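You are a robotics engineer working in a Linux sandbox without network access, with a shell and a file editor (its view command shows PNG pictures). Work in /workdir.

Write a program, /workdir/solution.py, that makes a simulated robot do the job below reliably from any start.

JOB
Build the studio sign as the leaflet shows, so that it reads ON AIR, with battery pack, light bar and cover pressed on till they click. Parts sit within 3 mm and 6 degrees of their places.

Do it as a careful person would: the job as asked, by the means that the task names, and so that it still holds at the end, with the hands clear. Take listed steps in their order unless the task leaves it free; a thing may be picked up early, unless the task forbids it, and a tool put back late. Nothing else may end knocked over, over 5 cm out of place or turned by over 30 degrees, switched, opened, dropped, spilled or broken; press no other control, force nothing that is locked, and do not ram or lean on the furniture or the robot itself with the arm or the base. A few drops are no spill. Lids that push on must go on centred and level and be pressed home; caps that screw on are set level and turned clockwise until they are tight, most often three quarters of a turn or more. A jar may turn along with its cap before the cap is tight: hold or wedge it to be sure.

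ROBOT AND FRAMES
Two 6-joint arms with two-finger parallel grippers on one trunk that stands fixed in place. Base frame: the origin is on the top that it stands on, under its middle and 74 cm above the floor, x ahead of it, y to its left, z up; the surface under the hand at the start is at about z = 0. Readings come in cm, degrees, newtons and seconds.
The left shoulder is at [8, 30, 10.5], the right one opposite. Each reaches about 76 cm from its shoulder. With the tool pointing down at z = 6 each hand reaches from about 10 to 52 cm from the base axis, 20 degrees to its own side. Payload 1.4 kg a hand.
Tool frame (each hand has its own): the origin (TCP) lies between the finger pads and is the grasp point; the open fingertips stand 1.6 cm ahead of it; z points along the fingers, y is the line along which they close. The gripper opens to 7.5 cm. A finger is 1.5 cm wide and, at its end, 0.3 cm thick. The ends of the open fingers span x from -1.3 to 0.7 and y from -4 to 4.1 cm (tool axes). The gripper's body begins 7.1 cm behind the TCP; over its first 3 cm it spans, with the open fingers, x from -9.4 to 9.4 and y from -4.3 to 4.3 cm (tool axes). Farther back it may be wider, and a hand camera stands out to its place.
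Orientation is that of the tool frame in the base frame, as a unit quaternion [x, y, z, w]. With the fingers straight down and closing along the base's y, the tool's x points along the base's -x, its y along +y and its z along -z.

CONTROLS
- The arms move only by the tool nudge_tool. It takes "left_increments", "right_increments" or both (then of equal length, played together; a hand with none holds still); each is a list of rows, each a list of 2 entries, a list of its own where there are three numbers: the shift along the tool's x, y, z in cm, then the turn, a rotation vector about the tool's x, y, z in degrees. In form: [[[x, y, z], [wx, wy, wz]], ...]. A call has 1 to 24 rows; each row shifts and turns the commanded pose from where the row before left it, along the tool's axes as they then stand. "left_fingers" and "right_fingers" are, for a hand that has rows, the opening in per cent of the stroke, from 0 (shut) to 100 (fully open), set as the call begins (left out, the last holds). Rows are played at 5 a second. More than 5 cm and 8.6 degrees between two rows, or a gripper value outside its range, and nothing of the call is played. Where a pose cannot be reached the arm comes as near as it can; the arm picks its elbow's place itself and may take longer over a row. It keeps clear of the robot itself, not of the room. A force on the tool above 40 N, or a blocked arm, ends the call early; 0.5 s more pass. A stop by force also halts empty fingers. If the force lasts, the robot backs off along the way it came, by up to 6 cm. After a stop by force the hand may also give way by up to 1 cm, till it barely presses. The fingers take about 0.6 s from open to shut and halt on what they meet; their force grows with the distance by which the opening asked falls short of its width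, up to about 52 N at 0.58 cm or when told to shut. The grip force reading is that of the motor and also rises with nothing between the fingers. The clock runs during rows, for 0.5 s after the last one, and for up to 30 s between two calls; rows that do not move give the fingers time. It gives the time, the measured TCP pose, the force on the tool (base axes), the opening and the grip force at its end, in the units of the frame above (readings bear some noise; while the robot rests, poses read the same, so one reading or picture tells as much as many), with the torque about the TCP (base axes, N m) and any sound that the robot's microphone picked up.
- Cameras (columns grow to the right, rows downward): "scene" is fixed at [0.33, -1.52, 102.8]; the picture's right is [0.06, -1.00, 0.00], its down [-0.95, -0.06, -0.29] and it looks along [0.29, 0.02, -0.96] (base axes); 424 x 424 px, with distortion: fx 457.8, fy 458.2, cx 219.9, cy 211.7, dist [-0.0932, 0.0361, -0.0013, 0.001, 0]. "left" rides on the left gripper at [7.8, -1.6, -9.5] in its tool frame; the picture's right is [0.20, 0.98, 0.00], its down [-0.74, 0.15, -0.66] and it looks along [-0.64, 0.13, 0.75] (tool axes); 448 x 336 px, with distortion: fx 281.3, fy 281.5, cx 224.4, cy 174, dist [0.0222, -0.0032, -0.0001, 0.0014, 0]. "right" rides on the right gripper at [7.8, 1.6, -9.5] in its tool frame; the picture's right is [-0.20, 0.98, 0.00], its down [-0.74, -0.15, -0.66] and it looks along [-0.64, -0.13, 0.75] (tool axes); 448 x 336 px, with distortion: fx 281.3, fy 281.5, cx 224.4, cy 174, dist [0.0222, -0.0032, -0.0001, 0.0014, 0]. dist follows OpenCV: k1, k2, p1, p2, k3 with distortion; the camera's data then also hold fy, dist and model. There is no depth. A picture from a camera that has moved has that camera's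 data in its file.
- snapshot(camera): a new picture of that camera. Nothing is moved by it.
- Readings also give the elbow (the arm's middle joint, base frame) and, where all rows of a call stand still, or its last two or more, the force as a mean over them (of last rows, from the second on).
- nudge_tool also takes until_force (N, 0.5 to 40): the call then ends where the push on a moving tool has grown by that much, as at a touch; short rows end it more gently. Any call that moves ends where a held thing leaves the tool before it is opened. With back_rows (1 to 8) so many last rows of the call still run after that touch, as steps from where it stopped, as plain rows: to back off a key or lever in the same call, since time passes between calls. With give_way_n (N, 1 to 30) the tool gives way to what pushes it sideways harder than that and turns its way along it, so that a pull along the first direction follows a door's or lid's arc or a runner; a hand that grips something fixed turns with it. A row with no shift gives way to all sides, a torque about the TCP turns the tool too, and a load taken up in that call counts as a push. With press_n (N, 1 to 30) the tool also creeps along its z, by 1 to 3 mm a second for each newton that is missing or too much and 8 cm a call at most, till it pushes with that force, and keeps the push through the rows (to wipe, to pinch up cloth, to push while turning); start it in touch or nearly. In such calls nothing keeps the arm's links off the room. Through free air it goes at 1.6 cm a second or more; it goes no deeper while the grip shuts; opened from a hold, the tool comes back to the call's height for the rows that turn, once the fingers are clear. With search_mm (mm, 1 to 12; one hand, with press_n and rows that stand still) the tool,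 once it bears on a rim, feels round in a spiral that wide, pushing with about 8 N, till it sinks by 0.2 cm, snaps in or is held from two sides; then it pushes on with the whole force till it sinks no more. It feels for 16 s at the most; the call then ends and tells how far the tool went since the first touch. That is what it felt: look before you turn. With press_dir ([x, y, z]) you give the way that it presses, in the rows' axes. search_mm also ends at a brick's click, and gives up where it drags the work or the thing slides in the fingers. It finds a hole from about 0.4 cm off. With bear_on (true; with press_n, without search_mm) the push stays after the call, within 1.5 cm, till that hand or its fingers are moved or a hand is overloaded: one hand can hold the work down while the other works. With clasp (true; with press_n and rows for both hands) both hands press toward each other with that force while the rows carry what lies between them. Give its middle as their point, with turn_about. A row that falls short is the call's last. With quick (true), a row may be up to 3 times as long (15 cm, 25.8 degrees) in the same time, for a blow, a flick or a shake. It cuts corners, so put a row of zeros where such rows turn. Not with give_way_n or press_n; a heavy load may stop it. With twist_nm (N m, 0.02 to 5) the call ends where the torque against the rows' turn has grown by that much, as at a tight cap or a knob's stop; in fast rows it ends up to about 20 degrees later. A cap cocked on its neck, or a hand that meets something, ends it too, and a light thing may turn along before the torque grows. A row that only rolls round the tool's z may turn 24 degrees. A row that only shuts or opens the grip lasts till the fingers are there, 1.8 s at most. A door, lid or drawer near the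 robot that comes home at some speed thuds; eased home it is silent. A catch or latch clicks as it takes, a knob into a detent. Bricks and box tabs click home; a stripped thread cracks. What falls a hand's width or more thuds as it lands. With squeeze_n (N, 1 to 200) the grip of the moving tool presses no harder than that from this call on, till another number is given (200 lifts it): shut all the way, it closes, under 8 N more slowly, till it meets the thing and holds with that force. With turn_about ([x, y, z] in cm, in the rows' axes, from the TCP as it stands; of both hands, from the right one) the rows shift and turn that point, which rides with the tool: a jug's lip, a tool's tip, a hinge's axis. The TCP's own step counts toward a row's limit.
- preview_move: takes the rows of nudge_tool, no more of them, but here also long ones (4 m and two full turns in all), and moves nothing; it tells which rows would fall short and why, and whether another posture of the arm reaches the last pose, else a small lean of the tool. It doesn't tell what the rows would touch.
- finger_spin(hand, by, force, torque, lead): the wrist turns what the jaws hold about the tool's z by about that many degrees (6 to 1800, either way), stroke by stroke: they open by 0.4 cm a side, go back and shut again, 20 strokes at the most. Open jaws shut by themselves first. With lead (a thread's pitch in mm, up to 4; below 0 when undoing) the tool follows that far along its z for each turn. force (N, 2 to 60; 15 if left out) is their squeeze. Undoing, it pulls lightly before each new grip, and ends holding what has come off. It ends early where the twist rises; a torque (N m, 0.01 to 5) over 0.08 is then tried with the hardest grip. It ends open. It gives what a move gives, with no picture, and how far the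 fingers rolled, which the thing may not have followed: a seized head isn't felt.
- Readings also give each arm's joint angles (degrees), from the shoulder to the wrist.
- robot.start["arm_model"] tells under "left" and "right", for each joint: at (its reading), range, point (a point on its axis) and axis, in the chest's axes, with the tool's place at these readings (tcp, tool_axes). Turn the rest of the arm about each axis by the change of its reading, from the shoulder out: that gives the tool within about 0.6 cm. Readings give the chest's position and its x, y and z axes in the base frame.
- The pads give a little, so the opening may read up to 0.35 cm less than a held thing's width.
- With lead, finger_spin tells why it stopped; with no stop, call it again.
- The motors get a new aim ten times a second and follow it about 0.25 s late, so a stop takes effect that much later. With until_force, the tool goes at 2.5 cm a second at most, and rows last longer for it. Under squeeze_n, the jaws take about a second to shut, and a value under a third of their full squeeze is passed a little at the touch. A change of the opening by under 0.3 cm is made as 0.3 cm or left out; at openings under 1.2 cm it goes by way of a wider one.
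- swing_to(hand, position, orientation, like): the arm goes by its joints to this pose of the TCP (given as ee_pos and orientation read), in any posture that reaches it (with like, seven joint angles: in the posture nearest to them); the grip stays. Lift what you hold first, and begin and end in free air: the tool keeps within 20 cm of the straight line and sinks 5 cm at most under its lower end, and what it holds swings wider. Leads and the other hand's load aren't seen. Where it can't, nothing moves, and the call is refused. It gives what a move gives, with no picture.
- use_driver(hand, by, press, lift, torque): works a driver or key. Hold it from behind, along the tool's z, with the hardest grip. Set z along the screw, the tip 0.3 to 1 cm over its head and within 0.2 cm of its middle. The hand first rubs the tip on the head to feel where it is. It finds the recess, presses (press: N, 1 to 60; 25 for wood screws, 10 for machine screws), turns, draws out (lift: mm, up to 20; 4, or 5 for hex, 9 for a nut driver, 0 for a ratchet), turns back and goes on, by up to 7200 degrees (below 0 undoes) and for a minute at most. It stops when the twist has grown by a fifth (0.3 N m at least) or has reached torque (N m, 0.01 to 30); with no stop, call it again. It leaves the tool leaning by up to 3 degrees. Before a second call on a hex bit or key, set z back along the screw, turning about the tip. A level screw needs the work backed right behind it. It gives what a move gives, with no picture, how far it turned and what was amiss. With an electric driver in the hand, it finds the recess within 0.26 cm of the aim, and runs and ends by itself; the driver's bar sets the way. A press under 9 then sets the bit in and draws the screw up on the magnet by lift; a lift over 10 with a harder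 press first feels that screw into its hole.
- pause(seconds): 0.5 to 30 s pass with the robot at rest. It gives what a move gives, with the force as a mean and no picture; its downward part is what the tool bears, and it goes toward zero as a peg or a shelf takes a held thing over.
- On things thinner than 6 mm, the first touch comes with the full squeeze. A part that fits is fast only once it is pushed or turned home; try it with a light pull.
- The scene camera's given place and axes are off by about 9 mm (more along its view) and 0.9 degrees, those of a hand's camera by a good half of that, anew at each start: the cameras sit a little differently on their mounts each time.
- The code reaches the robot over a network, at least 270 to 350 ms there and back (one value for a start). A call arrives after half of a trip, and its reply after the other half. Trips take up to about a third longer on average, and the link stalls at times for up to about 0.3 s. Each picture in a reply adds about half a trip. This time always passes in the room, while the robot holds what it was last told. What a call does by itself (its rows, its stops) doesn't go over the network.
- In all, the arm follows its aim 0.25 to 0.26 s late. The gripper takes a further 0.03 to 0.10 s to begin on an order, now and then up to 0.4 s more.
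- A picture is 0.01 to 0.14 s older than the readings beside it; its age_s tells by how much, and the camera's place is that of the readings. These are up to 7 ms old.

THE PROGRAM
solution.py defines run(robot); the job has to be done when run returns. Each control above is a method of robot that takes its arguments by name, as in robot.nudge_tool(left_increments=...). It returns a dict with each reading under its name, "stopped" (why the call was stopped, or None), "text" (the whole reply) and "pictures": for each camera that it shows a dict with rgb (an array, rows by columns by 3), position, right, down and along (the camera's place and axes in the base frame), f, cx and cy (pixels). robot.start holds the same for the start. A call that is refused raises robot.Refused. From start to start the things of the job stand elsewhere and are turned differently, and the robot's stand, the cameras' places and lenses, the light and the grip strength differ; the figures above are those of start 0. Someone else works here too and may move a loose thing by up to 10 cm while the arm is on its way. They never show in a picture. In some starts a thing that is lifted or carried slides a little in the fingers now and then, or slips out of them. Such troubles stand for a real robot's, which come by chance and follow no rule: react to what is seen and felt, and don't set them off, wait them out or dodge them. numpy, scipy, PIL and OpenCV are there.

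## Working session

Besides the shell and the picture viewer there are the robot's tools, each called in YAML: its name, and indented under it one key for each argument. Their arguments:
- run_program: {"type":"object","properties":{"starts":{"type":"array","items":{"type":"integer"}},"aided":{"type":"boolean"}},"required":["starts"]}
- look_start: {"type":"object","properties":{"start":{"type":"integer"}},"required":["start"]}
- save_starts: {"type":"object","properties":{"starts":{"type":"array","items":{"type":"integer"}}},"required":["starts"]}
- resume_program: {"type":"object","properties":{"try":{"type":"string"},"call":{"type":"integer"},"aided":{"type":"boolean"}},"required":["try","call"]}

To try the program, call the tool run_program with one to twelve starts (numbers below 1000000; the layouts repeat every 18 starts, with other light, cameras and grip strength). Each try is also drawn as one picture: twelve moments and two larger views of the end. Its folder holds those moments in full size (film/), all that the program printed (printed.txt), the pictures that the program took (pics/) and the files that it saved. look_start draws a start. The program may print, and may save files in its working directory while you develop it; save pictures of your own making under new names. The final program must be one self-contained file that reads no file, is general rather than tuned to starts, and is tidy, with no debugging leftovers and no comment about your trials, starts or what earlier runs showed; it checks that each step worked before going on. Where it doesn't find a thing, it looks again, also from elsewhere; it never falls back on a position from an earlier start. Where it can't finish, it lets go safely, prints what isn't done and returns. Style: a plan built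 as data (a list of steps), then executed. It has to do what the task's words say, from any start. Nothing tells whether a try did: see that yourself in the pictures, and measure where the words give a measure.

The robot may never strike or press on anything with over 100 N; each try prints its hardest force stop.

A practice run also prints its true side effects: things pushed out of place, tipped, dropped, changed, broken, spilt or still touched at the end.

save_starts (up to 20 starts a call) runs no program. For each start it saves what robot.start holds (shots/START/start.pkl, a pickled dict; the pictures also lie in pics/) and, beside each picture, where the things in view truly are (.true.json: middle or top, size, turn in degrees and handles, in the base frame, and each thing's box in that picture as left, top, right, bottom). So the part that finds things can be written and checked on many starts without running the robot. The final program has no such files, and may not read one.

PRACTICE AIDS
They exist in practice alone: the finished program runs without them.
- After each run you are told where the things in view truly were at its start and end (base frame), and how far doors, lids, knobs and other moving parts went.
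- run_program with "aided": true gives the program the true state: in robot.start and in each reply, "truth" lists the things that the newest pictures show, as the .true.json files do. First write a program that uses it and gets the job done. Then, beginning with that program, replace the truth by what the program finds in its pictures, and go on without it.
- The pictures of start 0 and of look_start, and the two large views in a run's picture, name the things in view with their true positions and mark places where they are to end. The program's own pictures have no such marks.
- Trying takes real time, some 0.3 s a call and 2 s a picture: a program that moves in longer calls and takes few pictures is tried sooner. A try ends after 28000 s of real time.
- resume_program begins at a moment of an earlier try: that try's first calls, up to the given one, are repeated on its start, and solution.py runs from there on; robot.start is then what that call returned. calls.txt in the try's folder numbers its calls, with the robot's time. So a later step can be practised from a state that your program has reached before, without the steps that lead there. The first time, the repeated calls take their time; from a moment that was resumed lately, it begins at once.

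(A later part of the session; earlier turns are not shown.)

```bash
cd /workdir && cat src/k_find.py
```

```text
# ---------------------------------------------------------------- finding the parts

LEVEL = np.diag([0.35, 0.35, 0.08, 0.6, 0.6, 6]) ** 2
PROPPED = np.diag([0.5, 0.5, 0.5, 4, 4, 4]) ** 2
IN_SLOT = np.diag([0.06, 0.06, 0.4, 1.5, 1.5, 1]) ** 2
VIEW_ERROR = np.diag([0.12, 0.12, 0.12, 0.5, 0.5, 0.5]) ** 2
PATCH_MERIT, CLEAR_LEAD, SIDES_TO_TRY = 0.09, 2.5, 4
OVERVIEWS = lattice((-22, -4, 12), (-30, -10, 10, 28, 44), [1])


def ramp(values, no, yes):
    return np.clip(2 * (values - no) / (yes - no) - 1, -1, 1)


def tints(rgb):
    """Warmth, greenness and lightness, on a log scale."""
    r, g, b = np.moveaxis(np.log(rgb + 4), -1, 0)
    return np.stack([r - b, g - (r + b) / 2, (r + g + b) / 3], -1)


def ground(points):
    """The height of the table, the board or the plinth under points."""
    on_plinth = (np.abs(points[..., :2] - (PLINTH_X, 0)) < PLINTH_HALF).all(-1)
    return np.where(on_plinth, PLINTH_TOP, BOARD_TOP * (np.abs(points[..., :2]) < BOARD_HALF).all(-1))


def skin(view, part, T, spot):
    """The nearest point of the part's body in each small patch of the picture round a spot, and its paint.

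    The metal bar mirrors what is round it, so only its upper face counts.
    """
    points, paint, eye = apply(T, part.body), part.paint, view.T[:3, 3]
    if part.lamps is not None:
        above = part.body + part.grain * T[2, :3]
        upper = ((above < part.shape.low) | (above > part.shape.high)).any(1)
        points, paint = points[upper], paint[upper]
    order = np.linalg.norm(points - eye, axis=1).argsort()
    patches = np.floor(view.project(points[order]) * np.linalg.norm(spot - eye) / (1.5 * part.grain * view.f))
    nearest = order[np.unique(patches @ (1, 1e5), return_index=True)[1]]
    return points[nearest], paint[nearest]


def painted(view, points, paint):
    """How much the picture looks like the paint at each of the points."""
    return view.lookup(view.likeness, view.project(points), paint)


def glow(view, part, T, others):
    """Whether the face that should carry the part's lamps shows them (1), does not (-1) or cannot be seen (0)."""
    if part.lamps is None or T[:3, 2] @ unit(view.T[:3, 3] - T[:3, 3]) < 0.4:
        return 0
    face = apply(T, part.lamps)
    face = face[view.sees(face) & ~np.any([shape.hides(place, face, view.T[:3, 3]) for shape, place in others], 0)]
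    if len(face) < 250:
        return 0
    share = (painted(view, face, YELLOW) > 0).mean()
    return min(ramp(share, 0.01, 0.06), ramp(share, 0.6, 0.4))


def lamps_right(view, part, T, others):
    """The pose, turned upside down if that is how the lamps show."""
    return max((T, T @ part.upside_down), key=lambda place: glow(view, part, place, others))


class Guess:
    """A pose that a part may be in, near a spot, and how well it suits the last view that it was held against."""

    def __init__(self, part, T, spot=None):
        self.part, self.T = part, T
        self.spot = apply(T, part.middle) if spot is None else spot
        self.doubt, self.merit, self.edges, self.colour, self.shown = PROPPED, 0, 0, 0, 0

    def fitted(self, view, others, doubt, thorough=False):
        """A new guess, moved onto the edges in the view as far as the doubt allows."""
        part, pivot, T = self.part, apply(self.T, self.part.middle), lamps_right(view, self.part, self.T, others)
        if view.arm:
            doubt = doubt + view.arm.calibration.uncertainty(view.arm.side, view.arm.q, pivot)

        def sampler(motion):
            return edge_samples([view], part.shape, T, others, motion)

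        if thorough:
            motion = match_edges(sampler, pivot, doubt)[0]
        else:
            reaches = [r for r in (8, 6, 4, 4) if r < 0.5 * view.f / np.linalg.norm(pivot - view.T[:3, 3])]
            motion = fit_motion(sampler(np.eye(4)), pivot, doubt, reaches + [3, 3])[0]
        motion, H, _, fit = fit_motion(sampler(motion), pivot, doubt, (2, 2), motion)
        step, prior = untwist(motion, pivot), np.linalg.inv(doubt)
        guess = Guess(part, motion @ T, self.spot).rated(view, others)
        guess.doubt = np.linalg.inv(prior + H / 8) + VIEW_ERROR
        guess.edges = fit.sum() / max(len(fit), 20)
        guess.merit += 0.5 * part.grain * (fit - 0.4).sum() - 0.08 * step @ prior @ step
        return guess

    def rated(self, view, others):
        """Rates the guess by the colours alone."""
        part, eye = self.part, view.T[:3, 3]
        points, paint = skin(view, part, self.T, self.spot)
        colours = painted(view, points, paint)
        for shape, T in others:
            colours[shape.hides(T, points, eye)] = 0
        self.shown = (colours != 0).mean()
        self.colour = colours.sum() / max(np.count_nonzero(colours), 15)
        self.merit = PATCH_MERIT * colours.sum() + 2 * glow(view, part, self.T, others)
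        return self

    def faces(self, view):
        """How squarely the view shows the side that tells how the part is turned."""
        return abs(self.T[:3, :3] @ self.part.face @ unit(apply(self.T, self.part.middle) - view.T[:3, 3]))

    def sound(self):
        return self.edges > 0.5 and self.colour > 0.4


def rough_guesses(view, part, spot, reach, each):
    """For each way of resting, so many different poses near a spot whose paint suits the picture best."""
    steps = 1.5 * part.grain * np.arange(-(reach // (1.5 * part.grain)), reach // (1.5 * part.grain) + 1)
    places = lattice(spot[0] + steps, spot[1] + steps, [0])
    places[:, 2] = ground(places)
    middle, found = places[len(places) // 2], []
    for rest in part.rests:
        guesses = []
        for turn in range(0, 180 if len(part.symmetries) > 1 and abs(rest[2, 2]) > 0.9 else 360, 4 if part.long else 10):
            T = pose(rot(Z, turn)) @ rest
            points, paint = skin(view, part, shift(middle) @ T, spot)
            scores = painted(view, points - middle + places[:, None], paint).sum(1)
            guesses.append(Guess(part, shift(places[scores.argmax()]) @ T, spot))
            guesses[-1].merit = PATCH_MERIT * scores.max()
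        found += best_of(guesses, each)
    return found


def best_of(guesses, count):
    """The best guesses that are not alike."""
    kept = []
    for guess in sorted(guesses, key=lambda guess: -guess.merit):
        if len(kept) < count and all(guess.part is not other.part or guess.part.apart(guess.T, other.T) > 1.2 for other in kept):
            kept.append(guess)
    return kept


class Finder:
    """Finds loose parts by their colour and tells them apart by their shape."""

    def __init__(self, world, eyes):
        self.world, self.eyes = world, eyes
        self.blues = {"scene": [], "left": [], "right": []}

    def study(self, view, sought):
        """Rates every pixel for each paint, from -1 to 1, but no higher than 0 where something else is known to be."""
        tint, blue = tints(view.rgb), (blueness(view.rgb) > 0.9) & view.free
        if blue.sum() > 2000:
            self.blues[view.camera].append(np.median(tint[blue], 0))
        board = np.median(self.blues[view.camera] or sum(self.blues.values(), []), 0)
        warm, green, light = np.moveaxis(tint - board, -1, 0)
        on_board = cover(view, [corners(BOARD)[1::2] * (0.97, 0.99, 1)], 0) & ~cover(view, [corners(PLINTH)], 3)
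        grey = np.minimum.reduce([ramp(warm, 0.18, 0.36), ramp(warm - 0.25 * on_board, 0.8, 0.66), ramp(abs(green), 0.16, 0.08)])
        likeness = np.stack([np.minimum(grey, ramp(light, -0.8, -0.4)), ramp(green, 0.15, 0.35),
                             np.maximum(np.minimum(grey, ramp(light, 0.2, -0.2)), ramp(light, -0.5, -0.9)),
                             ramp(green, -0.2, -0.45), np.minimum(ramp(green, 0.04, 0.14), ramp(warm, 0.4, 0.6))], -1)
        feet = [(self.world.calibration.base() @ T, half) for T, half in FEET]
        known = cover(view, [corners(b) for b in self.world.surroundings + feet]
                      + [[(*xy, PLINTH_TOP) for xy in slot] for slot in SLOTS], 1)
        known |= cover(view, [corners(b) for b in HOLDERS], 1) & (light < 0.5)
        for colour in range(YELLOW):
            alike = [apply(part.pose, part.shape.corners) for part in self.world.standing(sought) if colour in part.paint]
            likeness[(known | cover(view, alike, 1)) & (likeness[..., colour] > 0), colour] = 0
        view.likeness, view.bright = (likeness * view.free[..., None]).astype(np.float32), light > 0.3
        return view

    def find_leaflet(self, view):
        """Finds the leaflet on its easel behind the board; if it does not show, its whole row is kept out of."""
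        self.world.surroundings = list(NEIGHBOURS)
        self.study(view, [])
        across = np.arange(-LEAFLET_HALF - 3, LEAFLET_HALF + 3.1, 0.25)
        strip = apply(LEAFLET, lattice([0], across, (0.6, 1.2, 1.8, 2.4)))
        weights = np.repeat(np.where(np.abs(across) < LEAFLET_HALF, 1, -1), 4)
        places = np.arange(-15, 15, 0.25)
        scores = painted(view, strip + places[:, None, None] * Y, WHITE) @ weights / len(weights)
        y, half = (places[scores.argmax()], LEAFLET_HALF + 0.4) if scores.max() > 0.4 else (0, LEAFLET_HALF + 9)
        self.world.surroundings.append(box((-0.3, y - half, 0), (15, y + half, 30), LEAFLET))

    def patches(self, view, parts):
        """The middles of the patches of the parts' colour that nothing known accounts for, the largest first."""
        part, size = parts[0], 4 if view.arm else 2
        mask = (self.study(view, parts).likeness[..., part.colour] > 0) & (view.bright | (part.colour != WHITE))
        labels, count = ndimage.label(ndimage.binary_opening(mask, np.ones((size, size))), np.ones((3, 3)))
        height = np.mean([apply(rest, part.middle)[2] for rest in part.rests]) + BOARD_TOP
        found = []
        for label in range(1, count + 1):
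            points = view.at_height(np.argwhere(labels == label)[:, ::-1], height)
            spot, length = points.mean(0), np.linalg.norm(np.ptp(points, axis=0))
            area = len(points) * (np.linalg.norm(spot - view.T[:3, 3]) / view.f) ** 2
            if (area > 4 and length > 7 if part.long else area > 0.8 and length < 16) and self.world.on_bench(spot):
                found.append((area, spot))
        return [spot for _, spot in sorted(found, key=lambda patch: -patch[0])]

    def identify(self, view, parts, hint):
        """The best guesses for what a close view shows where the hint is."""
        others = self.eyes.occluders(parts)
        rough = [guess for part in parts for guess in rough_guesses(view, part, hint.spot, 2.5, 4)]
        seats = [Guess(part, part.seats[0] @ turn, hint.spot) for part in parts for turn in (np.eye(4), HALF_TURN)
                 if np.linalg.norm(apply(part.seats[0], part.middle) - hint.spot) < 4]
        level = best_of([guess.fitted(view, others, LEVEL) for guess in rough + [hint]]
                        + [guess.fitted(view, others, IN_SLOT) for guess in seats], 8)
        propped = [guess.fitted(view, others, PROPPED, rank < 3) for rank, guess in enumerate([hint] + level)]
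        for guess in propped:
            guess.merit -= 1
        return best_of(level + propped, 2)

    def close_view(self, hint, parts, sights=()):
        """A view of the telling side of what the hint suggests, along another line than the sights; None if out of reach."""
        part, T = hint.part, hint.T

        def dislike(sight):
            return (12 * (np.abs(sight @ T[:3, :3] @ part.face) - 0.77) ** 2 + 4 * (sight @ T[:3, 0]) ** 2
                    + sum(4 * np.exp(-((sight - old) ** 2).sum(1) / 0.25) for old in sights))

        arm = self.eyes.go_to_see(self.world.free_arms(), apply(T, part.shape.corners), 26 if part.long else 16, dislike, parts)
        return arm and self.study(self.eyes.look(arm), parts)

    def inspect(self, part, T, parts):
        """Looks at what seems to be the part, or another of the parts, from more sides if need be, and notes what it is."""
        hint, sights, best, lead = Guess(part, T), [], None, 0
        for _ in range(SIDES_TO_TRY):
            view = self.close_view(hint, parts, sights)
            if view is None:
                break
            sights.append(unit(hint.spot - view.T[:3, 3]))
            first, *rest = self.identify(view, parts, hint)
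            print('   inspect', view.arm.side, '%.2f' % view.fit, hint.spot, *[describe(g) for g in (first, *rest)], 'f%.2f' % first.faces(view))  #DBG
            ahead = first.merit - max([guess.merit for guess in rest], default=0)
            if first.faces(view) < 0.45 or view.sees(apply(first.T, first.part.shape.corners)).sum() < 7:
                ahead = min(ahead, CLEAR_LEAD) / 4
            if first.sound() and first.shown > 0.5 and ahead > lead:
                best, lead = first, ahead
            if lead > CLEAR_LEAD or first.colour < 0:
                break
            if first.colour > 0.3:
                hint = Guess(first.part, first.T)
        if best:
            best.part.pose, best.part.doubt = best.T, best.doubt
            print('  found', best.part.name, off_truth(best.part, best.T))  #DBG

    def sight(self, part, view):
        """Corrects the pose of a known part by a close view."""
        guess = Guess(part, part.pose).fitted(self.study(view, [part]), self.eyes.occluders([part]), part.doubt + LEVEL / 2, True)
        print('   sight', '%.2f' % view.fit, describe(guess), untwist(guess.T @ inv(part.pose), guess.spot), off_truth(part, guess.T))  #DBG
        if guess.edges < 0.4 or guess.colour < (0.2 if guess.faces(view) > 0.3 else -1) or gap(guess.T, part.pose)[1] > 25:
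            part.doubt = None
            raise Trouble(f"the {part.name} is not as it was")
        part.pose, part.doubt = guess.T, guess.doubt
        return part.pose

    def confirm(self, part):
        """Looks whether a part that has been let go stands in its slot, the right way round."""
        seat, others = part.seats[0], self.eyes.occluders([part])
        part.doubt = None
        view = self.close_view(Guess(part, seat), [part])
        if view:
            guess, *rest = best_of([Guess(part, seat @ turn).fitted(view, others, IN_SLOT, True) for turn in (np.eye(4), HALF_TURN)], 2)
            print('  confirm', view.arm.side, '%.2f' % view.fit, *[describe(g) for g in (guess, *rest)], untwist(guess.T @ inv(seat), seat[:3, 3]), 'apart %.2f' % part.apart(guess.T, seat), off_truth(part, seat))  #DBG
            if guess.sound():
                part.pose, part.doubt = guess.T, guess.doubt
        if not part.is_home():
            part.doubt = None
            self.locate(part)

    def review(self):
        """Looks from above whether the loose parts are still where they were, and finds again those that are not."""
        loose = [part for part in self.world.standing() if not part.seated]
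        view = self.study(self.eyes.scene(), loose)
        for part in loose:
            guess = Guess(part, part.pose).rated(view, self.eyes.occluders([part]))
            if guess.shown > 0.4 and guess.colour < -0.6 and (guess.faces(view) > 0.3 or not part.tall):
                print('  gone', describe(guess), off_truth(part, part.pose))  #DBG
                part.doubt = None
        for part in loose:
            self.locate(part)

    def outlooks(self, near):
        """Views to search, with ever more effort: from above as things are, with the arms aside, then from the hands."""
        yield self.eyes.scene()
        self.world.park()
        yield self.eyes.scene()
        for place in sorted(OVERVIEWS, key=lambda place: np.linalg.norm(place - near)):
            arm = self.eyes.go_to_see(self.world.free_arms(), place + lattice((-6, 6), (-9, 9), [0]), 32,
                                      lambda sight: 6 * (1 + sight[:, 2]))
            if arm:
                yield self.eyes.look(arm)
                yield self.eyes.scene()

    def missing(self, part):
        """The parts that have not been seen from close by and look like this one from afar."""
        return [other for other in self.world.parts.values()
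                if other.doubt is None and (other.colour, other.long) == (part.colour, part.long)]

    def search(self, view, part, tried):
        """Inspects all in a view that looks like the part; no spot is tried more than twice."""
        done = []
        while self.missing(part):
            parts = self.missing(part)
            spots = [spot for spot in self.patches(view, parts)
                     if sum(np.linalg.norm((spot - old)[:2]) < 1.5 for old in tried + done) < 2]
            if not spots:
                return
            done.append(spots[0])
            tried.append(spots[0])
            rough = [guess for some in parts for guess in rough_guesses(view, some, spots[0], 5 if part.long else 2, 1)]
            hint = best_of(rough, 1)[0]
            if hint.merit > 1.5:
                self.inspect(hint.part, hint.T, parts)

    def locate(self, part):
        """Makes sure that the part's pose is known from a close look. Letters that turn up on the way are noted too."""
        if part.doubt is None and part.pose is not None:
            self.inspect(part, part.pose, [part])
        if part.doubt is not None:
            return
        part.lose(part.last_pose if part.pose is None else part.pose)
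        tried = []
        for count, view in enumerate(self.outlooks(np.zeros(3) if part.last_pose is None else part.last_pose[:3, 3])):
            self.search(view, part, tried)
            if count == 1 and part.doubt is None and part.last_pose is not None:
                self.inspect(part, part.last_pose, self.missing(part))
            if part.doubt is not None:
                return
        raise Trouble(f"the {part.name} is nowhere to be seen")
```

```bash
cd /workdir && cat src/l_skills.py src/m_seat.py src/n_job.py
```

```text
# ---------------------------------------------------------------- handling the parts

TIPS = np.array([(-0.15, -1, 1.6), (-0.15, 1, 1.6), (0, 0, -1.0)])
IN_OTHER_HAND = np.diag([0.4, 0.4, 0.4, 1, 1, 1]) ** 2
TRANSFERS = 6


def underside(part):
    return part.shape.corners[::2]


class Hands:
    """Picks parts up, passes them on and puts them down."""

    def __init__(self, world, eyes, finder, planner):
        self.world, self.eyes, self.finder, self.planner = world, eyes, finder, planner

    def held(self, arm):
        """The present hold as an option for the planner."""
        grasp = copy.copy(arm.grasp)
        grasp.T = inv(arm.hold)
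        return Option(0, arm, grasp)

    def watcher(self, arm, place):
        """Takes the other hand to where it sees the held part come down on a place; None if it cannot get there."""
        part = arm.part
        keep_clear = [b for h in (0, part.depth + 3) for b in arm.boxes(arm.joints(shift(0, 0, h) @ place @ inv(arm.hold)))]
        low = apply(shift(0, 0, part.depth + 0.5) @ place, underside(part))
        points = np.vstack([low, (low + low.mean(0)) / 2, low + (0, 0, part.shape.high[2] / 2)])
        return self.eyes.go_to_see([self.world.other(arm)], points, 14 + part.shape.high[0],
                                   lambda sight: 10 * (np.abs(sight @ place[:3, 1]) - 0.7) ** 2 + 10 * (sight[:, 2] + 0.55) ** 2,
                                   [part], keep_clear)

    def check_hold(self, arm, slack, watcher=None):
        """Looks how the part sits in the hand."""
        part, views = arm.part, [self.eyes.look(eye) for eye in (arm, watcher) if eye]
        if part.tall and not watcher:
            views.append(self.eyes.scene())
        h0 = arm.hold  #DBG
        fit = self.eyes.measure_held(arm, views, slack)
        if fit < 0.45:
            fit = self.eyes.measure_held(arm, views, 1.2)
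        print('  hold', ' '.join('%.2f' % v.fit for v in views), 'fit %.2f' % fit, untwist(arm.hold @ inv(h0), h0[:3, 3]), off_truth(part, arm.pose() @ arm.hold))  #DBG
        if part.lamps is not None and fit > 0.45:
            lit = glow(self.finder.study(views[0], [part]), part, arm.pose() @ arm.hold, self.eyes.occluders([part]))
            print('  glow', lit)  #DBG
            if lit < -0.8:
                arm.hold, arm.grasp = arm.hold @ part.upside_down, copy.copy(arm.grasp)
                arm.grasp.T = part.upside_down @ arm.grasp.T
                raise Trouble(f"the {part.name} is held the wrong way up")

    def grip(self, part, option, sight):
        """Lines the open hand up with the part as sight finds it in a view, closes in and shuts the fingers on it."""
        arm, grasp = option.arm, option.grasp
        for _ in range(3):
            place = sight(self.eyes.look(arm))
            tools = self.planner.ways_in(part, grasp, place, option.lean)
            if np.linalg.norm((apply(inv(tools[-1]) @ arm.pose(), FINGERTIP) - FINGERTIP)[:2]) < 0.35:
                break
            arm.slide(tools[-1])
        for goal, step in ((tools[1], 0.7), (tools[0], 0.35)):
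            arm.slide(goal, step=step)
            if (inv(goal) @ arm.pose())[2, 3] < -0.8:
                arm.relax()
                arm.slide(tools[-1])
                raise Trouble(f"something is in the way of the {arm.side} hand")
        arm.settle(tools[0], TIPS, 0.15, 2)
        arm.fingers(0)
        print('  closed', grasp.width, arm.opening, untwist(inv(grasp.T) @ inv(place) @ arm.pose(), FINGERTIP))  #DBG
        if not max(-0.45, -0.6 * grasp.width) < arm.opening - grasp.width < 0.2:
            arm.fingers(min(STROKE, max(arm.opening, grasp.width) + RELEASE_GAP))
            arm.slide(tools[-1])
            raise Trouble(f"the fingers missed the {part.name}")
        arm.part, arm.grasp, arm.hold = part, grasp, grasp.between_pads(inv(arm.pose()) @ place)

    def open_at(self, option, part, place, opening, make_way=True):
        """Takes a hand to where its approach to a part begins."""
        arm = option.arm
        if opening < arm.opening:
            arm.fingers(opening)
        self.world.travel(arm, arm.joints(self.planner.ways_in(part, option.grasp, place, option.lean)[-1]), make_way)
        if opening > arm.opening + 0.2:
            arm.fingers(opening)

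    def pick_up(self, part, option):
        self.open_at(option, part, part.pose, option.opening)
        try:
            self.grip(part, option, lambda view: self.finder.sight(part, view))
        finally:
            part.doubt = None
        option.arm.slide(shift(0, 0, LIFT) @ option.arm.pose(), step=0.5)

    def let_go(self, arm):
        part, grasp = arm.part, self.held(arm).grasp
        part.pose, part.doubt, arm.part = arm.pose() @ arm.hold, LEVEL + PROPPED / 4, None
        arm.fingers(min(STROKE, grasp.width + RELEASE_GAP))
        arm.slide(arm.pose() @ shift(0, 0, -stand_off(part, grasp)), step=0.5)

    def set_down(self, arm, place):
        part = arm.part
        self.world.travel(arm, arm.joints(shift(0, 0, LIFT) @ place @ inv(arm.hold)))
        self.check_hold(arm, 0.4)
        arm.slide(shift(0, 0, 0.8) @ place @ inv(arm.hold))
        arm.slide(shift(0, 0, -0.2) @ place @ inv(arm.hold), step=0.2, touching=True)
        print('  down', untwist(arm.pose() @ arm.hold @ inv(place), place[:3, 3]))  #DBG
        self.let_go(arm)
        part.pose = place

    def put_aside(self, arm):
        """Sets the held part down wherever there is room for it."""
        part, grasp = arm.part, self.held(arm).grasp
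        self.planner.survey()
        obstacles = self.world.obstacles([part])
        places = self.planner.spots(part, min(ATTITUDES, key=lambda R: R[2] @ grasp.T[:3, 2]))
        strains = self.planner.strain(arm, (places @ grasp.T)[:, None])
        for place in places[np.argsort(strains)[:60]]:
            if np.isfinite(self.planner.put(arm, part, grasp, place, LIFT, obstacles)):
                return self.set_down(arm, place)
        raise Trouble(f"there is no room to put the {part.name} down")

    def hand_over(self, giver, place, option):
        part = giver.part

        def sight(view):
            seen, fit = self.eyes.fit_part(part, giver.pose() @ giver.hold, [view], IN_OTHER_HAND)
            print('  hand-over fit %.2f' % fit, untwist(seen @ inv(giver.pose() @ giver.hold), apply(seen, part.middle)))  #DBG
            return seen if fit > 0.3 else giver.pose() @ giver.hold

        self.world.travel(giver, giver.joints(place @ inv(giver.hold)))
        self.check_hold(giver, 0.4)
        self.open_at(option, part, giver.pose() @ giver.hold, min(STROKE, option.grasp.width + APPROACH_GAP), False)
        self.grip(part, option, sight)
        self.let_go(giver)

    def bring(self, part):
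        """Takes the part, by as many transfers as it needs, into a hand that can seat it; gives that hand and the seat."""
        for _ in range(TRANSFERS):
            if not self.world.holder(part):
                picks = self.planner.picks(part, part.pose)
                move = self.planner.next_move(part, picks)
                print(' pick', move.arm.side, move.move, round(move.cost, 1), move.grasp.width, move.grasp.T[:3, 2], move.arm.reply['t'])  #DBG
                self.pick_up(part, next(pick for pick in picks if (pick.arm, pick.grasp) == (move.arm, move.grasp)))
            arm = self.world.holder(part)
            move = self.planner.next_move(part, [self.held(arm)])
            print(' move', arm.side, move.move, round(move.cost, 1), arm.grasp.T[:3, 2], arm.reply['t'])  #DBG
            if move.move == "seat":
                return arm, move.seat
            if move.move == "set down":
                self.set_down(arm, move.place)
            else:
                self.hand_over(arm, move.place, move.taker)
        raise Trouble(f"the {part.name} could not be brought to its place")


# ---------------------------------------------------------------- fitting the parts into the sign

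HOVER, ENTERED, CAPTURE, FLEX = 0.5, 0.6, 0.12, 0.017
DIPS, ENTRIES, PRESSES = 9, 3, (15, 21, 27, 31)
REACHES = (0.25, 0.3, 0.35, 0.4, 0.45, 0.5, 0.55, 0.6)
ZIGZAG = [reach * (-1) ** k * Y for k, reach in enumerate(REACHES)]
STAR = [reach * rot(Z, 153 * k) @ Y for k, reach in enumerate(np.repeat(REACHES[:5], 2))]


def wiggle(force):
    """A push straight down that sways round a little, to help a part down its lead-in."""
    return [-Z * force * 0.6] + [force * (0.3 * rot(Z, turn) @ X - Z) for turn in range(0, 576, 72)] + [-Z * force]


def captured(landings, holes, blur):
    return 1 / (1 + np.exp(np.minimum(30, (cdist(landings, holes, "chebyshev") - CAPTURE) / blur)))


class Opening:
    """The opening for a held part. Both ends of the part's underside are given as offsets from its rim, the first end first."""

    def __init__(self, arm, seat, end):
        self.arm, half = arm, arm.part.shape.high[0]
        self.turn = np.eye(4) if end > 0 else HALF_TURN
        self.rim = shift(0, 0, arm.part.depth) @ seat @ self.turn
        self.marks = np.array([(half, 0, 0), (-half, 0, 0)])

    def point(self, end):
        return apply(self.arm.hold @ self.turn, self.marks[end])

    def ends(self):
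        return apply(inv(self.rim) @ self.arm.pose() @ self.arm.hold @ self.turn, self.marks) - self.marks

    def tool(self, ends):
        first, second = self.marks + ends
        along = unit(first - second)
        across = unit(np.cross(Z, along))
        place = pose(np.column_stack([along, across, np.cross(along, across)]), (first + second) / 2)
        return self.rim @ place @ self.turn @ inv(self.arm.hold)

    def sinks(self):
        """Tells whether a short part has gone in; one that stands in the lead-in is helped by a push."""
        depth = -self.ends()[:, 2].mean()
        for force, least in ((5, -1), (10, -0.08)):
            if least < depth < 0.45:
                self.arm.push(self.arm.hold[:3, 3], wiggle(force))
                depth = -self.ends()[:, 2].mean() - FLEX * force
                print('       push', force, '%.2f' % depth)  #DBG
        return depth > 0.35

    def dip(self):
        """Dips a short part onto the rim, each time where the opening is now most likely to be, until it goes in."""
        holes = lattice(*[np.arange(-0.6, 0.61, 0.06)] * 2, [0])
        chances, correction = np.exp(-0.5 * (holes ** 2).sum(1) / 0.16 ** 2), np.zeros(3)
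        for _ in range(DIPS):
            aim = holes[(captured(holes, holes, 0.05) @ chances).argmax()]
            self.arm.slide(*[self.tool(aim + correction + h * Z) for h in (1.0, 0.7, -0.65)], step=0.3, touching=True)
            landing = self.ends().mean(0) * (1, 1, 0)
            print('     dip', aim[:2], self.ends().ravel())  #DBG
            if self.sinks():
                return np.abs(self.ends().mean(0)[:2]).max() < 0.7
            chances *= 1 - 0.7 * captured([landing], holes, 0.03)[0]
            correction = np.clip(correction - 0.6 * (landing - aim), -0.5, 0.5)
            self.arm.relax()
        return False

    def rub(self, hover, end, strokes, holding=(0, 0, 0)):
        """Bears on the rim with one end of a long part and rubs about until it sinks in; gives how deep it is then.

        Meanwhile the first end can be kept where it is by a holding force.
        """
        arm, point = self.arm, self.point(end)
        weight, steady = arm.bias_for(point, -Z), arm.bias_for(self.point(0), self.rim[:3, :3] @ holding)
        softness = -arm.jacobian(point)[2] @ weight
        most = min(5, 2 / softness, (40 if arm.part.tall else 28) / np.linalg.norm(arm.pose()[:2, :3] @ point))
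        force, windup, trim, searched = min(3, most, 0.75 / softness), 0.4, np.zeros((2, 3)), (strokes is STAR, 1, 0)
        aim = hover.copy()
        aim[end, 2] = -0.1
        arm.slide(self.tool(hover), step=0.25, touching=True)
        arm.slide(self.tool(hover), start=self.tool(hover), bias=steady)
        arm.slide(self.tool(aim), start=self.tool(hover), step=0.2, bias=steady + weight * force)
        for stroke in [*strokes, None]:
            depth, miss = -self.ends()[end, 2], self.ends() - aim
            print('     rub', end, self.ends().ravel(), 'w %.2f F %.1f' % (windup, force), trim.ravel())  #DBG
            if abs(miss[end, 1]) > 0.95 or end and miss[0, 0] > 0.55:
                return -math.inf
            if depth > min(ENTERED, 0.55 * arm.part.depth) or stroke is None:
                return depth if abs(miss[end, 1]) < 0.6 else -math.inf
            if end:
                trim[:, 2] = np.maximum(-1, trim[:, 2] - 0.7 * np.maximum(0, miss[:, 2] - 0.3))
            elif strokes is ZIGZAG:
                trim[:, 0] = np.clip(trim[0, 0] - 0.5 * miss[0, 0], -0.5, 0.3)
            way = unit((stroke - miss[end]) * searched + 0.01 * stroke)
            goal, force = aim + trim, min(most, 1.2 * force)
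            goal[end] += stroke + windup * way - max(0, depth) * Z
            arm.slide(self.tool(goal), step=0.22, bias=steady + weight * force)
            short = (stroke - (self.ends() - aim)[end]) * searched
            windup = np.clip(windup + 0.5 * short @ way, 0, 1.3)
            trim[end] += 0.5 * short


class Fitter:
    """Brings a held part into its opening and presses it home."""

    def __init__(self, world, hands):
        self.world, self.hands = world, hands

    def height(self, arm, seat):
        """How far the highest corner of the held part's underside is above its seat."""
        return apply(arm.pose() @ arm.hold, underside(arm.part))[:, 2].max() - seat[2, 3]

    def enter(self, arm, seat, watcher):
        """Brings the part a little way into its opening: a short part at once, a long one end by end."""
        part = arm.part
        in_slot = part.long and not part.on_pins
        first = np.outer((HOVER, HOVER + part.long + 0.9 * part.tall), Z) - in_slot * (0.35 - 0.2 * part.tall) * X
        opening = max((Opening(arm, seat, end) for end in (1, -1)),
                      key=lambda o: min(6, leeway(arm.joints(o.tool(first)))) - np.linalg.norm(o.point(0)) / 10)
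        arm.slide(opening.tool(first + 0.5 * Z), step=0.5)
        self.hands.check_hold(arm, 0.15, watcher)
        if not part.long:
            return opening.dip()
        if opening.rub(first, 0, ZIGZAG if in_slot else STAR) < 0.4:
            return False
        found = opening.ends()[0] * (part.on_pins, 1, 0) + 0.1 * in_slot * X
        second = found + np.outer((-min(1.2, 0.8 * part.depth), HOVER + 0.2), Z)
        if part.tall:
            return opening.rub(second, 1, ZIGZAG, 2 * X) > 0.4
        return opening.rub(second, 1, ZIGZAG, in_slot * X - 1.3 * Z) > 0.1

    def lower(self, arm, seat):
        """Runs a tall part down between its rails; tells whether it got to the bottom."""
        for level in (5.5, 3, 1.5, -0.3):
            arm.slide(shift(0, 0, level) @ seat @ inv(arm.hold), step=0.45, touching=True)
            print('   lower', level, '%.2f' % self.height(arm, seat))  #DBG
            if self.height(arm, seat) > max(level, 0) + 1.2:
                return False
        return True

    def press_home(self, arm, seat):
        """Presses the part down, harder each time, until it clicks or, if it has no catch, stands on its seat."""
        part = arm.part
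        for force in PRESSES if part.clicks else (5, 9):
            if not arm.clicked:
                arm.push(arm.hold[:3, 3], [-Z * force * share for share in (0.7, 0.9, 1, 1)] if part.clicks else wiggle(force))
                print('   press', force, arm.clicked, '%.2f' % self.height(arm, seat), arm.reply[arm.side + '_force'])  #DBG
                if arm.hitch or not part.clicks and self.height(arm, seat) < 0.2:
                    break
        home = arm.clicked if part.clicks else self.height(arm, seat) < 0.55
        arm.relax()
        return home

    def insert(self, arm, seat, watcher):
        """One go at putting the held part in; tells whether it is home."""
        try:
            entered = self.enter(arm, seat, watcher) or arm.clicked
            print('  entered', entered, arm.reply['t'], off_truth(arm.part, seat))  #DBG
            return entered and (not arm.part.tall or self.lower(arm, seat)) and self.press_home(arm, seat)
        except Trouble as trouble:
            print('  in insert:', trouble)  #DBG
            if arm.part is None:
                raise trouble
            return arm.clicked

    def seat(self, arm, seat):
        """Seats the held part and lets go of it; a part that will not go in is lifted clear again."""
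        part = arm.part
        self.world.travel(arm, arm.joints(shift(0, 0, part.depth + 2.5) @ seat @ inv(arm.hold)))
        watcher = self.hands.watcher(arm, seat) if part.tall else None
        arm.clicked = False
        for _ in range(ENTRIES):
            self.hands.check_hold(arm, 0.5, watcher)
            if self.insert(arm, seat, watcher):
                part.seated = part.clicks
                self.hands.let_go(arm)
                part.pose = seat
                return
            arm.slide(shift(0, 0, part.depth + 1.8 - self.height(arm, seat)) @ arm.pose(), step=0.4)
        raise Trouble(f"the {part.name} did not go into its place")


# ---------------------------------------------------------------- the job

LETTERS = ["letter " + name for name in "ONRIA"]
LEAFLET_ORDER = ["battery pack", "light bar", *LETTERS, "red panel", "cover"]
PLAN = ([("wake", side + " arm") for side in SIDE] + [("survey", "work board")]
        + [("calibrate", side + " arm") for side in SIDE]
        + [("find", name) for name in LEAFLET_ORDER] + [("fit", name) for name in LEAFLET_ORDER]
        + [("park", side + " arm") for side in SIDE])
TRIES = 8
RAISED = [np.array([0.0, 12, 70, 84, 90, 0]), np.array([0.0, -20, 96, 80, 90, 0])]
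BEARINGS = ((-60, 34, 0), (10, 28, 8), (-25, 30, -4), (40, 30, 4), (-90, 28, 8))


class Job:
    """The steps of the plan. Each raises Trouble unless it has seen to it that it is done, and may be run again."""

    def __init__(self, robot):
        self.world = World(robot, [battery_pack(), light_bar(), *map(letter, LETTER_Y), red_panel(), sign_cover()])
        self.eyes, self.planner = Eyes(robot, self.world), Planner(self.world)
        self.finder = Finder(self.world, self.eyes)
        self.hands = Hands(self.world, self.eyes, self.finder, self.planner)
        self.fitter = Fitter(self.world, self.hands)
        self.things = {**self.world.parts, **{side + " arm": arm for side, arm in self.world.arms.items()}}

    def wake(self, arm):
        """Raises the arm out of the picture and finds how its camera sits."""
        if np.abs(arm.q - PARKED).max() > 20:
            self.world.go_along(arm, [arm.q, *RAISED, PARKED])
        if self.eyes.calibrate_mount(arm) < 0.55:
            self.world.go_along(arm, [arm.q, arm.q + (3, 0, 0, -4, 0, 0)])
            raise Trouble(f"the {arm.side} camera does not show the fingers clearly")

    def survey(self, _):
        """Finds the board and the leaflet. The panel and the cover will first be looked for in their holders."""
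        self.finder.find_leaflet(self.eyes.find_site())
        self.world.parts["red panel"].pose = PANEL_CLIPS @ pose(rot(X, -3), (0, -0.22, 0))
        self.world.parts["cover"].pose = COVER_RESTS

    def calibrate(self, arm):
        """Looks at the plinth from several sides until the arm's true place is known."""
        side, good = SIDE[arm.side], 0
        for bearing, distance, aside in BEARINGS:
            along = rot(Z, bearing * side) @ rot(Y, 55) @ X
            points = lattice((-11, -2), (-10, 10), [PLINTH_TOP]) + side * aside * Y
            if self.eyes.go_to_see([arm], points, distance, lambda sight: 8 * (1 - sight @ along)):
                good += self.eyes.look(arm).fit > 0.55
            if good == 2:
                return
        raise Trouble(f"the {arm.side} camera does not show the board clearly")

    def find(self, part):
        self.finder.locate(part)

    def fit(self, part):
        """Brings the part to its place. A click shows that it is home; parts without a catch are looked at."""
        if part.seated:
            return
        if not self.world.holder(part):
            self.finder.review()
            self.finder.locate(part)
        if part.clicks or not part.is_home():
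            self.fitter.seat(*self.hands.bring(part))
            if not part.clicks:
                self.finder.confirm(part)
                if not part.is_home():
                    raise Trouble(f"the {part.name} is not in its place")
        if not part.clicks:
            part.pose, part.seated = part.seats[0], True

    def park(self, arm):
        self.world.travel(arm, PARKED)

    def give_up(self):
        """Puts down what a hand still holds and takes the hands clear."""
        for arm in self.world.arms.values():
            with contextlib.suppress(Trouble):
                if arm.part is not None:
                    self.hands.put_aside(arm)
                self.park(arm)


def run(robot):
    job = Job(robot)
    for number, (action, name) in enumerate(PLAN):
        for _ in range(TRIES):
            try:
                print('==', action, name, clock(job))  #DBG
                getattr(job, action)(job.things.get(name))
                break
            except (Trouble, robot.Refused) as trouble:
                print(f"{action} {name}: {trouble}")
        else:
            job.give_up()
            print("Not done: " + ", ".join(" ".join(step) for step in PLAN[number:]))
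            return
    print("The sign is built.")
```

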